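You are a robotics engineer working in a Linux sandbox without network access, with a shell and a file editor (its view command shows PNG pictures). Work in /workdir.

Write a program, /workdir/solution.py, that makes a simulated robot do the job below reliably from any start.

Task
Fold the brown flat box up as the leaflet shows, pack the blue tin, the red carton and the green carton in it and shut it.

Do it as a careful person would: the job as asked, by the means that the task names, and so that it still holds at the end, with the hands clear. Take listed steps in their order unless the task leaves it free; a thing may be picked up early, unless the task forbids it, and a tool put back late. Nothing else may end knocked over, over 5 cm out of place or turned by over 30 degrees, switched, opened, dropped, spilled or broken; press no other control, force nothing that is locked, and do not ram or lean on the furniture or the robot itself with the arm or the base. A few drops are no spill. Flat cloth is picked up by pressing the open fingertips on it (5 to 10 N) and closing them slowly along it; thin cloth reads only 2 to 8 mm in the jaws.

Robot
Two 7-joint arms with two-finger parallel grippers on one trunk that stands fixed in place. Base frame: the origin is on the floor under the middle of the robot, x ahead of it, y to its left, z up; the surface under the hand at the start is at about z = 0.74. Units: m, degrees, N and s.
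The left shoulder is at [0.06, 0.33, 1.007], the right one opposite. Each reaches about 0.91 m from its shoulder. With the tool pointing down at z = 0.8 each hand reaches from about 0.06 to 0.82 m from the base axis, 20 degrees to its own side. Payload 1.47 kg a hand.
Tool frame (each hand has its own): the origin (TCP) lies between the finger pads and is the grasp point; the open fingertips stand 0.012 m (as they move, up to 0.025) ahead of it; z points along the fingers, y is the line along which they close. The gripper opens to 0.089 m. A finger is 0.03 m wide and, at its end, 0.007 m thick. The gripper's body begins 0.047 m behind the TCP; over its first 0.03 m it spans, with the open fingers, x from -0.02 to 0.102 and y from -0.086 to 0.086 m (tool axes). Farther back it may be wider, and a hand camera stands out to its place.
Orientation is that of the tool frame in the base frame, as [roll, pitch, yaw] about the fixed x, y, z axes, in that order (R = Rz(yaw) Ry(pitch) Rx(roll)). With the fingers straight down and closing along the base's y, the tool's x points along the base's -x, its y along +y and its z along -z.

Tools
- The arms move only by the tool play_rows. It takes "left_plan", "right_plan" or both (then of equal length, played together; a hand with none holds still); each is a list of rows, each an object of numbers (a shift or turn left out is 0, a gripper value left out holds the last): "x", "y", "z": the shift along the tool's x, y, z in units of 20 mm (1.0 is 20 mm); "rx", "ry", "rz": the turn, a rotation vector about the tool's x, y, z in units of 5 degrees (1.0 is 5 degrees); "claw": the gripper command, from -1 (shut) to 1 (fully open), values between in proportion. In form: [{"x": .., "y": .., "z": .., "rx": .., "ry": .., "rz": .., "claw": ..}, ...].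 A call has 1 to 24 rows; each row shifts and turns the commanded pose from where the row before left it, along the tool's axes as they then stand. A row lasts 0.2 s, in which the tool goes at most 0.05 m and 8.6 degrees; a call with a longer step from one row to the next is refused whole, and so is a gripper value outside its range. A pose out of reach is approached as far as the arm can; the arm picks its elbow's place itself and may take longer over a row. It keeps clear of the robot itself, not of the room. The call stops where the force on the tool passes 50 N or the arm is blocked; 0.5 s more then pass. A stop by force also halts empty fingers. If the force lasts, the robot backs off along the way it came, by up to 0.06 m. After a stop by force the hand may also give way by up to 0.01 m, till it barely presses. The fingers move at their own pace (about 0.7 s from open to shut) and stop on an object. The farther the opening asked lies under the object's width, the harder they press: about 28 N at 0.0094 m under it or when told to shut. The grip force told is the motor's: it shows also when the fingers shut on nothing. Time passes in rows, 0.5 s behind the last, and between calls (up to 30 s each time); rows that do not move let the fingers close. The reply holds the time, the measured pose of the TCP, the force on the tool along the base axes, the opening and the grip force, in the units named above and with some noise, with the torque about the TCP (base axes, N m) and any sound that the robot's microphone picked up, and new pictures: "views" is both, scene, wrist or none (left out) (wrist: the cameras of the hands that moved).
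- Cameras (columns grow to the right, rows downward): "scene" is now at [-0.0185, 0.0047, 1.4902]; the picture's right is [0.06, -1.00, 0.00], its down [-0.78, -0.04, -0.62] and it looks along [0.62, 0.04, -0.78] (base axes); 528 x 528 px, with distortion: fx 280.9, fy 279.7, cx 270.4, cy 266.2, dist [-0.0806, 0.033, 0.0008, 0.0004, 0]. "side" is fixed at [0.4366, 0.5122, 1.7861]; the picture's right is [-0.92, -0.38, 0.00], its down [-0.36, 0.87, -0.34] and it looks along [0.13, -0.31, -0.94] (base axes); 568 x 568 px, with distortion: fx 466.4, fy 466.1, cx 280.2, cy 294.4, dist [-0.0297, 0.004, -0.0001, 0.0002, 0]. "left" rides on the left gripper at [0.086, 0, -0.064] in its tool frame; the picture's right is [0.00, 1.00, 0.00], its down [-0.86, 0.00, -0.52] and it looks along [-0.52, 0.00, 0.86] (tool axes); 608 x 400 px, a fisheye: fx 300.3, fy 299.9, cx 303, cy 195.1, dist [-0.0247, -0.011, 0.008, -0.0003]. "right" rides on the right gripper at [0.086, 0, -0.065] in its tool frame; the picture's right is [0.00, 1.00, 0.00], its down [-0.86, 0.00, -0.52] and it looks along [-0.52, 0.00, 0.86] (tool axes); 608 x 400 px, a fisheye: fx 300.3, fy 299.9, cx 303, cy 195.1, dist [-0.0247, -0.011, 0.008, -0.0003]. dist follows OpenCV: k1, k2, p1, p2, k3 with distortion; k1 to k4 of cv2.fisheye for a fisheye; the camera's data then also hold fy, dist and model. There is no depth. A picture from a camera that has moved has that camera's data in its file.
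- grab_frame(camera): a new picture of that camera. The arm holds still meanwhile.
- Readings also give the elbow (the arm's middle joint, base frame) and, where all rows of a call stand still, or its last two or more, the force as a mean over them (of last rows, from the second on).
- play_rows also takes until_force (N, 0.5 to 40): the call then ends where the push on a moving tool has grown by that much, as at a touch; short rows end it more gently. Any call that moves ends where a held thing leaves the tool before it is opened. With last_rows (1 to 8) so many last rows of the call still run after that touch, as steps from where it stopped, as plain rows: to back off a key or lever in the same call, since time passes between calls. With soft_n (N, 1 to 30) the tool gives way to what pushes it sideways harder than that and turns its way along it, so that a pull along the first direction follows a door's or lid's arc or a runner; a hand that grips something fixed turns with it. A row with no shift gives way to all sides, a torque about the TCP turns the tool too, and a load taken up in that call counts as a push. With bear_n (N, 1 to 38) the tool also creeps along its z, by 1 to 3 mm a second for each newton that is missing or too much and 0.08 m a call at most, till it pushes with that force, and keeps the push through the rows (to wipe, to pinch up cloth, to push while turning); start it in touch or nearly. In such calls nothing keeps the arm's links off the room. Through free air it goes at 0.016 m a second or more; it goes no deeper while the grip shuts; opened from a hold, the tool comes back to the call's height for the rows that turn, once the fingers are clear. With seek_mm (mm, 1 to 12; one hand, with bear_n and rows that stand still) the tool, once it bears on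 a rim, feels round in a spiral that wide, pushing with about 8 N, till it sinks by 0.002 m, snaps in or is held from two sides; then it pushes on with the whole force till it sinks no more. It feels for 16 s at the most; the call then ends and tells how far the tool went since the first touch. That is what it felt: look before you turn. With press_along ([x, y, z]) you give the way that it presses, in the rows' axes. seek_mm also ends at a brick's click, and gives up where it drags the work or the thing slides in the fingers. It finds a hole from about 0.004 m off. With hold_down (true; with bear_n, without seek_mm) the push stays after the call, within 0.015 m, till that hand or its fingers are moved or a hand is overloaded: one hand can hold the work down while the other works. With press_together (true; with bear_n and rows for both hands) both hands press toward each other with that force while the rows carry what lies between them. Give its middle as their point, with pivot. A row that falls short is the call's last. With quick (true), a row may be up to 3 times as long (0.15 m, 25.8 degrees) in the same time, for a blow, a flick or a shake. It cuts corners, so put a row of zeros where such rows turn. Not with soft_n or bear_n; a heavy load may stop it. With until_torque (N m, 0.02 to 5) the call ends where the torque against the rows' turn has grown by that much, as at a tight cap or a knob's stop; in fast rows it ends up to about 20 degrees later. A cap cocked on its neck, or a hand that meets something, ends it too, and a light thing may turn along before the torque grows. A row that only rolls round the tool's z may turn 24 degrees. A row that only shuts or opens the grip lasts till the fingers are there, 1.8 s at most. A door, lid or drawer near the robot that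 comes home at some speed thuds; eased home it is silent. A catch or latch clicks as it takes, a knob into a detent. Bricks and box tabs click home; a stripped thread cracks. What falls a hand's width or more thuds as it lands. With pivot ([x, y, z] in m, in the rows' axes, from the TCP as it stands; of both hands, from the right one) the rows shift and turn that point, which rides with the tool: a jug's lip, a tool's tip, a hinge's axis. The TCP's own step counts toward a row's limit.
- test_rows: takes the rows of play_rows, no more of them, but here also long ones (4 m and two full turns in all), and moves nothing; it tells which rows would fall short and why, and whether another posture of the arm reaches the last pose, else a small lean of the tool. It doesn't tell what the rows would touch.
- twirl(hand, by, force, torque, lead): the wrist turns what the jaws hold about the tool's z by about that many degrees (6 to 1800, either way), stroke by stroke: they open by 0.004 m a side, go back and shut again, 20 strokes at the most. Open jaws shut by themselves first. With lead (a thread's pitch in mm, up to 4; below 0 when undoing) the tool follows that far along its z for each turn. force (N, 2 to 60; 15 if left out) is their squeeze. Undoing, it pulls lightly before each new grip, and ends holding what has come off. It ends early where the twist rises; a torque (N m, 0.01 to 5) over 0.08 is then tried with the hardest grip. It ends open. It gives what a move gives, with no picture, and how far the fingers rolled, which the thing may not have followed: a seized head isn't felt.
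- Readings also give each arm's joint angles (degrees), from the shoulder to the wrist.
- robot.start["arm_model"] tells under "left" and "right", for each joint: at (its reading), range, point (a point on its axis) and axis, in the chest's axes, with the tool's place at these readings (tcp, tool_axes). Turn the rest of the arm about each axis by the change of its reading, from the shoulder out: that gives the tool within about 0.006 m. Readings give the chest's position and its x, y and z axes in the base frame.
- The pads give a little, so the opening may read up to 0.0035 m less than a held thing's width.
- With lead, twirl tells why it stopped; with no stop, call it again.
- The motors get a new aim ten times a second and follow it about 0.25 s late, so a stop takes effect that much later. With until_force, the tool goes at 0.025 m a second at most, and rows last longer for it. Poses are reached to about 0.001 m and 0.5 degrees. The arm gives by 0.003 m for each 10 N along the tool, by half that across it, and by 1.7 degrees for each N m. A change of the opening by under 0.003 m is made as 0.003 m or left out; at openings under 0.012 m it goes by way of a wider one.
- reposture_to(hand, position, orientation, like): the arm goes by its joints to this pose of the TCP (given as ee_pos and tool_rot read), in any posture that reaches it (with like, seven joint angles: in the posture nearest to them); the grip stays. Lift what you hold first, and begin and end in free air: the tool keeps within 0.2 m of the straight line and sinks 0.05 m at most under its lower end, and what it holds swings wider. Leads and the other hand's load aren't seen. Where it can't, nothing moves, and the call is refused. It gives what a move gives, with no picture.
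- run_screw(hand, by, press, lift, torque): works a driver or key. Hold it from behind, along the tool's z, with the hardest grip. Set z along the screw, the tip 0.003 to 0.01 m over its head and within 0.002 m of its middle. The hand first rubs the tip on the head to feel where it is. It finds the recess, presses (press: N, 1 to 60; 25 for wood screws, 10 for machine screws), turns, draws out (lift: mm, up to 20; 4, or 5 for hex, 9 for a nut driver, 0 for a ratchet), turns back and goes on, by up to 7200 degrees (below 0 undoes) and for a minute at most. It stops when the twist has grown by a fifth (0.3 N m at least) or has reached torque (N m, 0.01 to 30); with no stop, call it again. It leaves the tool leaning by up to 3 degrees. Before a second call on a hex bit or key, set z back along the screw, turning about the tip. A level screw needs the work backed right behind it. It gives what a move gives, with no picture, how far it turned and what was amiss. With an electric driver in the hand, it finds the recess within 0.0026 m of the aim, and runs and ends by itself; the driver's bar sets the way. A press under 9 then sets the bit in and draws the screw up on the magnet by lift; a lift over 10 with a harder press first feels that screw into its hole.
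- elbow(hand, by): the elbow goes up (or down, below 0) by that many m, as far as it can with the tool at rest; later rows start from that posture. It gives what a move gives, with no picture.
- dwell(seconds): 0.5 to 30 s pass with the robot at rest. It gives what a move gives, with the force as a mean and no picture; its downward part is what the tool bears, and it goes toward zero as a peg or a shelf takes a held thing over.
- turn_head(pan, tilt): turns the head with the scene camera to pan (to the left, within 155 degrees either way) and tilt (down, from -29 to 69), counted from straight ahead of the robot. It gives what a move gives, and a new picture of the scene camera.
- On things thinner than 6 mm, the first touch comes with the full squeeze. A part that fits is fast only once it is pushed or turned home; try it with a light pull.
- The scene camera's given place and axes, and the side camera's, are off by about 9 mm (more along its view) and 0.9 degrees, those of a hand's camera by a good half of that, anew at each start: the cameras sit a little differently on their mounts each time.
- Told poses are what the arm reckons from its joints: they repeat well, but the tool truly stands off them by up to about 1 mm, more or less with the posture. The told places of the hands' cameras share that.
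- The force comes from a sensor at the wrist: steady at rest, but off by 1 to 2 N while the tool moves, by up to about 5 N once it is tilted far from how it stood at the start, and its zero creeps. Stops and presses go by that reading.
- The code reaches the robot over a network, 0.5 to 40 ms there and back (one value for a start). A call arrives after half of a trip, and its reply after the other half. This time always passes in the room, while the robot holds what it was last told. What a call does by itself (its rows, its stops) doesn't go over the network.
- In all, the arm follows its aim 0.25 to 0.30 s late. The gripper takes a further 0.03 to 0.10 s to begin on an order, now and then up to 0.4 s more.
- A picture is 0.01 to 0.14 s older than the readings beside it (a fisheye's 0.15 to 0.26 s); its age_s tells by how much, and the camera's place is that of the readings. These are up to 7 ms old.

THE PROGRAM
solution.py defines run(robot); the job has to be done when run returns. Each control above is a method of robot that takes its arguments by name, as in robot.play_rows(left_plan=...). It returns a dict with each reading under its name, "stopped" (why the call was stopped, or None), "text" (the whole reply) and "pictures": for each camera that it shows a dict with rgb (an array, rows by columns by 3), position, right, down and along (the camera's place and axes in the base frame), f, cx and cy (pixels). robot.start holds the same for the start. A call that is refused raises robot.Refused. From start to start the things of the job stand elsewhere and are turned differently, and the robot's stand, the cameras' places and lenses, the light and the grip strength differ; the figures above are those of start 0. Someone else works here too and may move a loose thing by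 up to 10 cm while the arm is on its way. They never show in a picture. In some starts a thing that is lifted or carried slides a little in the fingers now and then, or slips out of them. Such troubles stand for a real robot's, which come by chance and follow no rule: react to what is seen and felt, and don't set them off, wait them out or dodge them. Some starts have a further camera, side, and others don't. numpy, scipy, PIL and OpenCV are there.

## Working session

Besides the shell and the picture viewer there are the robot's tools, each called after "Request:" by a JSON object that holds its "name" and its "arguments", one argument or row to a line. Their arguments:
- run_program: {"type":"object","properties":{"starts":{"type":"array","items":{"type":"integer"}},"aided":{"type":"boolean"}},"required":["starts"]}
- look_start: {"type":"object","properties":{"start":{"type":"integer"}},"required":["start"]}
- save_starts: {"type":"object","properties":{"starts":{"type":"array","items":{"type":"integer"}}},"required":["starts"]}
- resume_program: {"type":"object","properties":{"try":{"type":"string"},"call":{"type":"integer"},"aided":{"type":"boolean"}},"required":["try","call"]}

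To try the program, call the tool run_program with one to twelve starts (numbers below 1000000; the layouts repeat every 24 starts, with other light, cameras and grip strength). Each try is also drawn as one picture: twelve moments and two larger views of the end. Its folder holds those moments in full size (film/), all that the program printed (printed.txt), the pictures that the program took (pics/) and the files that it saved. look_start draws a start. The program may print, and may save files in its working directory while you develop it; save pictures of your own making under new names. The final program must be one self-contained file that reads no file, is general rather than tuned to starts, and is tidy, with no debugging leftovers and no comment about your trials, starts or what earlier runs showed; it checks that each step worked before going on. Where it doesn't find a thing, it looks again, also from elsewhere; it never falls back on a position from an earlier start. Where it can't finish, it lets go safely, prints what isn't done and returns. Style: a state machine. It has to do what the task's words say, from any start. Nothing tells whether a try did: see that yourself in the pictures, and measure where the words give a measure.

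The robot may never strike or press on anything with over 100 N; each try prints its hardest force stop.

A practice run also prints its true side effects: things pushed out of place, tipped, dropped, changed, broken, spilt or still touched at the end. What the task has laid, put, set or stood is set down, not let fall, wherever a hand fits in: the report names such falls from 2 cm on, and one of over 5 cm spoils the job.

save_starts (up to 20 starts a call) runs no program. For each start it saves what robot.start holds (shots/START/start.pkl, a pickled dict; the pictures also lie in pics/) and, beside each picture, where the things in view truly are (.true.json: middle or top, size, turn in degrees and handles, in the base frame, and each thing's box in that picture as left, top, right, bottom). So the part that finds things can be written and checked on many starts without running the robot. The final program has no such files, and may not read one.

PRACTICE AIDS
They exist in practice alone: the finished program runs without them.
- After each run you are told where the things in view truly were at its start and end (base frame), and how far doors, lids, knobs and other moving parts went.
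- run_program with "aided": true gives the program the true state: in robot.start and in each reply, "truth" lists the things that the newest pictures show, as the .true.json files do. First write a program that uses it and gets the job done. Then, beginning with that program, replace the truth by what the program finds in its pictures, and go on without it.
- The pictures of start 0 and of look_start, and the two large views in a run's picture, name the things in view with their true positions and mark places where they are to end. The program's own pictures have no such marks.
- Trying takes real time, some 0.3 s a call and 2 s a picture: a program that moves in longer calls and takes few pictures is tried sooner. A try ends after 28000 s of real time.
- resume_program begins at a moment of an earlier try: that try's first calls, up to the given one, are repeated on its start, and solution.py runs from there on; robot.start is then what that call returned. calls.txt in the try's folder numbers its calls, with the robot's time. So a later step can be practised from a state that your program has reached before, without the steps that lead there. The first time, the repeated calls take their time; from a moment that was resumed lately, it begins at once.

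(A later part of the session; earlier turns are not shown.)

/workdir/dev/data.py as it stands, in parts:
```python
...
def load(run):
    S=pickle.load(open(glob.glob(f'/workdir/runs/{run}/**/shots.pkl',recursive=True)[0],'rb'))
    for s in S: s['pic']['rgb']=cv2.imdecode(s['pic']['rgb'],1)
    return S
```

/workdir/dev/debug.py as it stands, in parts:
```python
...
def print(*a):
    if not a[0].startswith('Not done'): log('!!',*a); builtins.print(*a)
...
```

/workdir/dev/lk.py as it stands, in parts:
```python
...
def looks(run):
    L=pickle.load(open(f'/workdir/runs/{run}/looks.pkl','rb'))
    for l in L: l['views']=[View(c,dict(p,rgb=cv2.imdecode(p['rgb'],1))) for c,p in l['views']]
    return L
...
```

```bash
cd /workdir && for s in 16 4 2; do ./LL 044_start$s 19 21 | grep -E '==|feel|grip|GOODS|LOOK' | cut -c1-150; done; ./LL 043_start16 19 | head -40 | cut -c1-170
```

```text
== 19 pack the blue tin call 235 try 0 real 1518
GOODS blue tin [ 428.7 -228.3 -10.8] [-1.3 -0.3 0.2]
241 feel/pick t518 R[-56.2 -412.9 6.3] F[-0.3 -1.1 1.1] w72.1 TOUCH |
243 move/grip t521 R[-54.9 -413.3 14.5] F[-0.3 -0.2 0.2] w56.0 g17 |
LOOK 10 116/0.51 x 454>454.3(+1.5) y 188>188.5(-0.3) yaw 4>4.7(+0.7) BW 10>10.6(+2.0) LID 11>13.7(-1.6)
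248 feel/set_down t534 R[3.2 36.4 12.1] F[-0.5 -0.2 0.1] w56.0 g16 TOUCH |
249 move/grip t535 R[2.4 36. 13.7] F[0.1 -0.1 -0.2] w62.3 |
LOOK 11 86/0.64 x 454>453.3(+0.2) y 188>188.0(-1.1) yaw 5>4.3(+0.3) BW 11>9.8(+1.3) LID 14>13.5(-1.8)
GOODS blue tin [456.1 223.9 5. ] [ 1.1 -1.1 0. ]
== 20 pack the red carton call 253 try 0 real 1585
GOODS red carton [ 448.9 -146.8 -16. ] [-0.1 -0.8 -0. ]
258 feel/pick t548 R[-30.7 -333.7 6.4] F[0. 0.3 0.6] w62.3 TOUCH |
260 move/grip t550 R[-29.2 -333.7 15.6] F[0.1 0.3 0.6] w45.8 g19 |
LOOK 14 114/0.53 x 453>454.0(+1.0) y 188>187.9(-1.1) yaw 4>4.7(+0.5) BW 10>9.3(+0.7) LID 14>15.0(-0.3)
265 feel/set_down t560 R[-35. -30. 13.3] F[0.2 0.3 0. ] w45.8 g18 TOUCH |
266 move/grip t561 R[-35. -30. 14.2] F[-0.1 0. -0.2] w52.5 |
LOOK 15 85/0.56 x 454>453.2(+0.1) y 188>188.3(-0.8) yaw 5>4.4(+0.4) BW 9>7.1(-1.4) LID 15>12.7(-2.6)
GOODS blue tin [456.3 225. 4.3] [1.3 0. 0.3]
GOODS red carton [420.6 154.5 4.4] [-0.4 -0.5 0.4]
== 21 pack the green carton call 270 try 0 real 1632
GOODS green carton [466.7 -70.4 -16.4] [-0.3 -0.4 -0.4]
275 feel/pick t574 R[-6.4 -259.6 6.2] F[-0.2 0.3 0.7] w58.4 TOUCH |
277 move/grip t577 R[-6.4 -258.3 12.9] F[-0.1 0.1 -0.3] w41.6 g16 |
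LOOK 19 117/0.51 x 453>454.0(+1.0) y 188>187.7(-1.3) yaw 4>4.6(+0.4) BW 7>8.4(-0.2) LID 13>15.5(+0.2)
282 feel/set_down t586 R[52.2 -28.8 10.4] F[0.2 -0.1 0.1] w41.6 g17 TOUCH |
283 move/grip t587 R[52.2 -28.8 11.2] F[-0.1 -0.2 -0.2] w48.6 |
LOOK 20 82/0.55 x 454>453.4(+0.3) y 188>188.3(-0.8) yaw 5>4.4(+0.4) BW 8>5.2(-3.3) LID 16>13.1(-2.2)
GOODS blue tin [456.3 225.5 5. ] [ 1.3 -0.5 -0. ]
GOODS red carton [421. 154.4 4.5] [-0. -0.6 0.5]
GOODS green carton [509. 162.9 4.6] [ 0. -0.1 -0.4]
== 19 pack the blue tin call 235 try 0 real 1538
GOODS blue tin [ 238.4 -182.9 -88.2] [-0.6 -1.9 0.8]
242 feel/pick t529 R[-168. -238.2 6.5] F[0.9 -0.9 0.8] w72.4 TOUCH |
244 move/grip t532 R[-167.4 -237. 13.9] F[0.6 -1.2 0.8] w56.0 g17 |
LOOK 10 153/0.48 x 405>405.2(+0.5) y 55>55.5(-2.8) yaw 0>0.7(+0.3) BW 12>12.3(+5.3) LID 5>6.2(-8.6)
249 feel/set_down t545 R[0.7 36.6 11.1] F[1.4 -0.4 0.4] w56.0 g17 TOUCH |
250 move/grip t546 R[0.7 36.6 12.4] F[0.9 -0.7 0.4] w62.4 |
LOOK 11 108/0.71 x 405>404.3(-0.4) y 55>57.5(-0.9) yaw 1>0.5(+0.2) BW 12>12.9(+5.5) LID 6>6.4(-8.4)
GOODS blue tin [406.4 91.6 0.6] [ 0.4 -0.4 -0.4]
== 20 pack the red carton call 254 try 0 real 1606
GOODS red carton [ 322.2 -184.3 86.5] [-0.8 -2.3 0.5]
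259 feel/pick t561 R[-84.2 -241. 5.9] F[1.2 -1.2 3.7] w52.8 TOUCH |
261 move/grip t563 R[-84.5 -241.3 13.5] F[1.2 -0.5 0.7] w46.0 g19 |
LOOK 14 126/0.44 x 404>404.9(+0.3) y 58>58.2(-0.1) yaw 1>0.6(+0.3) BW 13>12.9(+5.9) LID 6>7.9(-6.9)
266 feel/set_down t574 R[-36.7 -29.7 14.2] F[0.8 -0.7 0.8] w46.0 g19 TOUCH |
267 move/grip t574 R[-36.7 -29.7 15.3] F[0.6 -0.6 0.4] w53.2 |
LOOK 15 104/0.72 x 405>404.6(-0.1) y 58>57.6(-0.8) yaw 1>0.5(+0.2) BW 13>12.3(+4.9) LID 8>7.2(-7.6)
GOODS blue tin [407. 91.9 0.8] [ 1. -1.1 -0.2]
GOODS red carton [369.8 27.9 0.4] [-1.2 -0.1 -0.6]
== 21 pack the green carton call 271 try 0 real 1655
GOODS green carton [ 400.2 -184.8 86.6] [-0.8 -1.8 0.6]
276 feel/pick t589 R[-6.4 -242.6 6. ] F[0.6 -0.5 1.1] w58.4 TOUCH |
278 move/grip t592 R[-6.9 -242.2 13.1] F[0.7 -1.2 0.4] w41.6 g16 |
LOOK 19 141/0.45 x 405>405.1(+0.1) y 58>54.6(-3.7) yaw 1>0.6(+0.6) BW 12>9.9(+2.5) LID 7>8.2(-6.6)
283 feel/set_down t602 R[53.3 -30. 10.2] F[1.1 -0.8 0.8] w41.6 g17 q[170 -48 -121 110 -52 54 74] TOUCH |
284 move/grip t604 R[53.3 -30. 11.1] F[0.7 -0.9 0.5] w48.8 q[170 -48 -121 110 -52 54 74] |
LOOK 20 106/0.69 x 405>404.2(-0.4) y 55>57.8(-0.6) yaw 1>0.5(+0.2) BW 10>11.3(+3.9) LID 8>8.6(-6.2)
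GOODS blue tin [406.6 92.1 0.7] [ 0.6 -0.9 -0.3]
GOODS red carton [369.8 28.1 0.5] [-1.2 0.1 -0.5]
GOODS green carton [460.3 25. -0. ] [-0.7 0. 0. ]
== 19 pack the blue tin call 234 try 0 real 1516
GOODS blue tin [581.9 -70.3 16.6] [-2.1 -0.3 -0.4]
240 feel/pick t523 R[25.1 -189.1 5.8] F[-0.3 -0.1 0.9] w72.0 TOUCH |
242 move/grip t526 R[25. -189.5 14.1] F[0.2 0.2 0.2] w55.9 g16 |
LOOK 10 94/0.42 x 548>548.7(-0.0) y 117>115.0(-2.3) yaw 3>3.2(+0.1) BW 8>6.2(-2.2) LID 13>14.5(-0.3)
247 feel/set_down t539 R[0.7 35.3 11.1] F[0.3 0.3 0.1] w55.9 g16 TOUCH |
248 move/grip t541 R[0.7 36.6 12.3] F[0.2 -0. 0.1] w62.4 |
LOOK 11 72/0.48 x 549>549.0(+0.2) y 115>116.5(-0.6) yaw 3>3.1(-0.2) BW 6>7.1(-1.2) LID 15>15.5(+0.7)
GOODS blue tin [549.5 150.1 3.5] [0.5 0.1 0.5]
== 20 pack the red carton call 252 try 0 real 1584
GOODS red carton [ 604. -151.7 11.5] [-1. -0.7 -0.5]
257 feel/pick t554 R[39.7 -270.5 6. ] F[0.1 0.1 0.9] w62.9 TOUCH |
259 move/grip t556 R[40.5 -270.3 14.7] F[0.2 0.1 0.5] w46.1 g18 |
LOOK 14 89/0.42 x 549>548.7(+0.0) y 116>118.2(+0.8) yaw 3>3.2(+0.1) BW 7>7.1(-1.1) LID 16>16.3(+1.5)
264 feel/set_down t566 R[-35.6 -29.2 14.1] F[0.1 -0. 0.3] w46.1 g18 TOUCH |
265 move/grip t567 R[-35.7 -29.2 15.1] F[-0.1 0. 0. ] w53.3 |
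LOOK 15 74/0.50 x 549>549.0(+0.2) y 118>116.4(-0.7) yaw 3>3.3(-0.0) BW 7>6.7(-1.7) LID 16>16.3(+1.5)
GOODS blue tin [549.9 151. 3.3] [-0.1 -0. 0.3]
GOODS red carton [514.4 87.3 3.1] [-1.6 0.3 0.1]
== 21 pack the green carton call 269 try 0 real 1629
GOODS green carton [ 623.8 -227.1 11.2] [-1.2 -0.1 -0.8]
274 feel/pick t581 R[54.3 -348.1 5.9] F[-0.3 -0.2 0.9] w58.3 TOUCH |
276 move/grip t583 R[53.9 -346.7 12.6] F[0.3 0.1 0.2] w41.5 g16 |
LOOK 19 89/0.39 x 549>548.7(+0.0) y 116>117.0(-0.3) yaw 3>3.2(+0.2) BW 7>5.2(-3.0) LID 16>17.3(+2.5)
281 feel/set_down t593 R[52.3 -29.9 9.6] F[0.2 0.2 0.4] w41.5 g16 TOUCH |
282 move/grip t594 R[52.3 -29.9 10.5] F[0.1 0.2 0.2] w48.7 |
LOOK 20 74/0.48 x 549>549.0(+0.1) y 117>116.6(-0.5) yaw 3>3.0(-0.2) BW 5>5.6(-2.8) LID 17>17.7(+2.9)
GOODS blue tin [549.6 153. 4.6] [ 0.6 0. -0.4]
GOODS red carton [514.3 87.3 3. ] [-1.7 0.3 0. ]
GOODS green carton [604.5 90.2 3.2] [-0.5 0.2 0.2]
## /workdir/runs/043_start16
== 19 pack the blue tin call 226 try 0 real 745
227 releas/travel t501 R[0.1 -1.1 16.9] F[-0. -0.1 -0.3] | box[-0.2 0.2 -0.1]
228 move/travel t504 R[-48. -420.1 96.1] F[0. 0. -0.2] w72.1 |
GOODS blue tin [ 428.4 -228.3 -10.9] [-1.6 -0.3 0.1]
231 move/pack t506 R[-53.3 -415.4 35.7] F[0.1 -0. -0.1] w72.1 |
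232 feel/pack t509 R[-53.7 -415.7 6.2] F[-0.3 -0.9 1.2] w72.1 TOUCH |
233 move/pack t510 R[-54. -415.1 18.2] F[0.2 -0.1 -0.5] w72.1 |
234 move/grip t512 R[-53.4 -414.8 14.8] F[0.3 -0.2 -0.4] w56.0 |
235 move/travel t516 L[30. 225. 174.1] F[-0.4 -0.3 -0.1] w88.9 |
LOOK 5 94/0.42 x 454>453.8(+0.5) y 189>190.7(+0.9) yaw 4>4.4(+0.4) BW 9>9.9(+1.0) LID 13>15.7(+1.1)
238 move/travel t520 R[-0.5 39.4 64.8] F[0. 0. -1.2] w56.0 | box[-0.5 -1. -0.7]
239 feel/set_down t525 R[-0.7 39.6 12.2] F[0.1 -0. 0.1] w56.0 TOUCH |
240 move/grip t526 R[-0.8 39.6 13.5] F[0.1 -0.1 0. ] w62.3 |
241 move/set_down t527 R[0.5 38.8 101.8] F[-0.1 -0.2 -0.5] w62.3 |
GOODS blue tin [452.1 229.6 4.4] [ 1.1 -0.4 0.4]
== 20 pack the red carton call 243 try 0 real 830
244 move/travel t531 R[-28. -337.4 94.6] F[0.1 0.1 -0.3] w62.3 |
GOODS red carton [ 448.4 -146.6 -16. ] [-0.6 -0.6 0. ]
247 move/pack t533 R[-30.6 -336.2 35. ] F[0.3 -0.4 -0.1] w62.3 |
248 feel/pack t536 R[-31. -335.5 6.6] F[-0.7 0.1 0.9] w62.6 TOUCH |
249 move/pack t537 R[-31.7 -335.9 18.1] F[0.1 -0. -0.2] w62.3 |
250 move/grip t538 R[-31.7 -335.8 15.3] F[0.2 0.4 0. ] w45.8 |
251 move/travel t540 L[30. 224.5 183.3] F[-0.1 0.1 0. ] w88.9 |
LOOK 8 83/0.39 x 454>453.9(+0.5) y 191>187.9(-1.8) yaw 4>4.2(+0.4) BW 10>8.2(-0.7) LID 16>15.4(+0.8)
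254 move/travel t543 R[-31.7 -198.6 72.9] F[-0. -0.3 -0.1] w39.2 STOP stopped in row 6 (right hand): the held thing left the tool; | box[-0.4 1.9 -0.4]
!! Trouble in 'pack the red carton': stopped in row 6 (right hand): the held thing left the tool; 
255 move/travel t545 R[-30.6 -333.4 44.5] F[-0.3 0.2 -0.4] w39.2 |
256 feel/set_down t547 R[-29.9 -333.8 27.4] F[-0.1 -0.1 0.2] w39.2 TOUCH |
LOOK 9 330/0.45 x 450>453.4(+0.2) y 185>188.9(-0.9) yaw 4>4.0(+0.2) BW 8>6.4(-2.5) LID 15>16.3(+1.7)
== 20 pack the red carton call 278 try 1 real 961
279 move/travel t584 R[-26.8 -336.2 92.6] F[-0.1 -0.1 -0.1] w61.9 | box[-0.2 0.8 -0. ]
GOODS red carton [433.5 -96.6 -16.3] [-9.5 3.4 -0.3]
282 move/travel t586 R[-41. -284.4 92.9] F[-0.1 -0.1 -0.1] w61.9 |
GOODS red carton [432.9 -97.1 -16.1] [-10.1 2.9 -0.1]
285 move/pack t589 R[-40.9 -285. 33.9] F[0.2 -0.1 0. ] w61.9 |
286 feel/pack t590 R[-41.1 -285.3 24.9] F[-0.1 -0.4 0.7] w61.9 TOUCH |
!! Trouble in 'pack the red carton': the fingers don't go down beside the red carton
287 move/travel t592 R[-28.6 -333.9 48.4] F[-0.3 0. -0.2] w61.9 |
288 feel/set_down t594 R[-28.4 -333.9 35. ] F[-0.1 -0.4 0.2] w61.9 TOUCH |
```

```bash
cd /workdir && cat dev/ed.py; cat dev/lk.py
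python3 - <<'E'
import pickle,cv2,numpy as np
L=pickle.load(open('/workdir/runs/044_start6/looks.pkl','rb'))
ims=[]
for i,l in enumerate(L):
    if l.get('name') and i>=12 and len(ims)<4:
        print(i,l['name'],l['near'],l['radius'],[v[0] for v in l['views']])
        im=cv2.imdecode(l['views'][0][1]['rgb'],1)[...,::-1]; ims.append(cv2.resize(im,(608,400)))
cv2.imwrite('/workdir/pics/a.png',np.vstack([np.hstack(ims[:2]),np.hstack(ims[2:4])]))
print(L[14]['T'].get('blue tin'))
E
```

```text
F='/workdir/src/f_job.py'; M='/workdir/src/b_motion.py'; G='/workdir/src/g_run.py'; V='/workdir/src/d_sight.py'; S='/workdir/src/e_site.py'; A='/workdir/src/a_base.py'; C='/workdir/src/c_box.py'
def sub(path,a,b):
    s=open(path).read(); assert s.count(a)==1,(path,a,s.count(a)); open(path,'w').write(s.replace(a,b))
def cut(path,a,b,new):
    s=open(path).read(); i=s.index(a); j=s.index(b,i); open(path,'w').write(s[:i]+new+s[j:])
"""offline harness for looks.pkl"""
from vlib import *
import pickle,glob
SHORT=dict(zip(['near side','far side','near front ear','far front ear','near back ear','far back ear','front wall','wall top','inner wall','back wall','lid','near wing','far wing','flap'],'NS FS NFE FFE NBE FBE FW WT IW BW LID NW FWG FL'.split()))
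def looks(run):
    L=pickle.load(open(f'/workdir/runs/{run}/looks.pkl','rb'))
    for l in L: l['views']=[View(c,dict(p,rgb=cv2.imdecode(p['rgb'],1))) for c,p in l['views']]
    return L
def sight(l):
    s=Sight(); s.mounts=dict(l['mounts']); return s
def overlay(l,box,i=0,reach=4,k=1.5):
    s=sight(l); v=l['views'][i]; im=cv2.resize(v.lens['rgb'][...,::-1].copy(),None,fx=k,fy=k,interpolation=cv2.INTER_CUBIC)
    p,pts,px,n=s.silhouette(v,box)
    for q in px: cv2.circle(im,tuple(np.int32((q+.5)*k)),1,(255,0,255),-1)
    m=s.match(v,box,reach)
    for q in m[2]: cv2.circle(im,tuple(np.int32((q+.5)*k)),1,(0,255,0),-1)
    return im
def err(l,box,names): return ' '.join(f"{SHORT.get(k,k)}{box[k]-l['true'][k]:+.1f}" for k in names if k in l['true'])
12 blue tin [ 255.70012404 -134.87045791] 180 ['right']
13 blue tin (450, -50) 400 ['scene']
14 blue tin [350.35940996 -15.12625321] 180 ['right']
15 blue tin (450, -50) 400 ['scene']
{'name': 'blue tin', 'centre': [0.334, -0.016, 0.783], 'size': [0.124, 0.056, 0.019], 'yaw': -137.0, 'tilt': 26, 'foot_top_z': [0.746, 0.819]}
```

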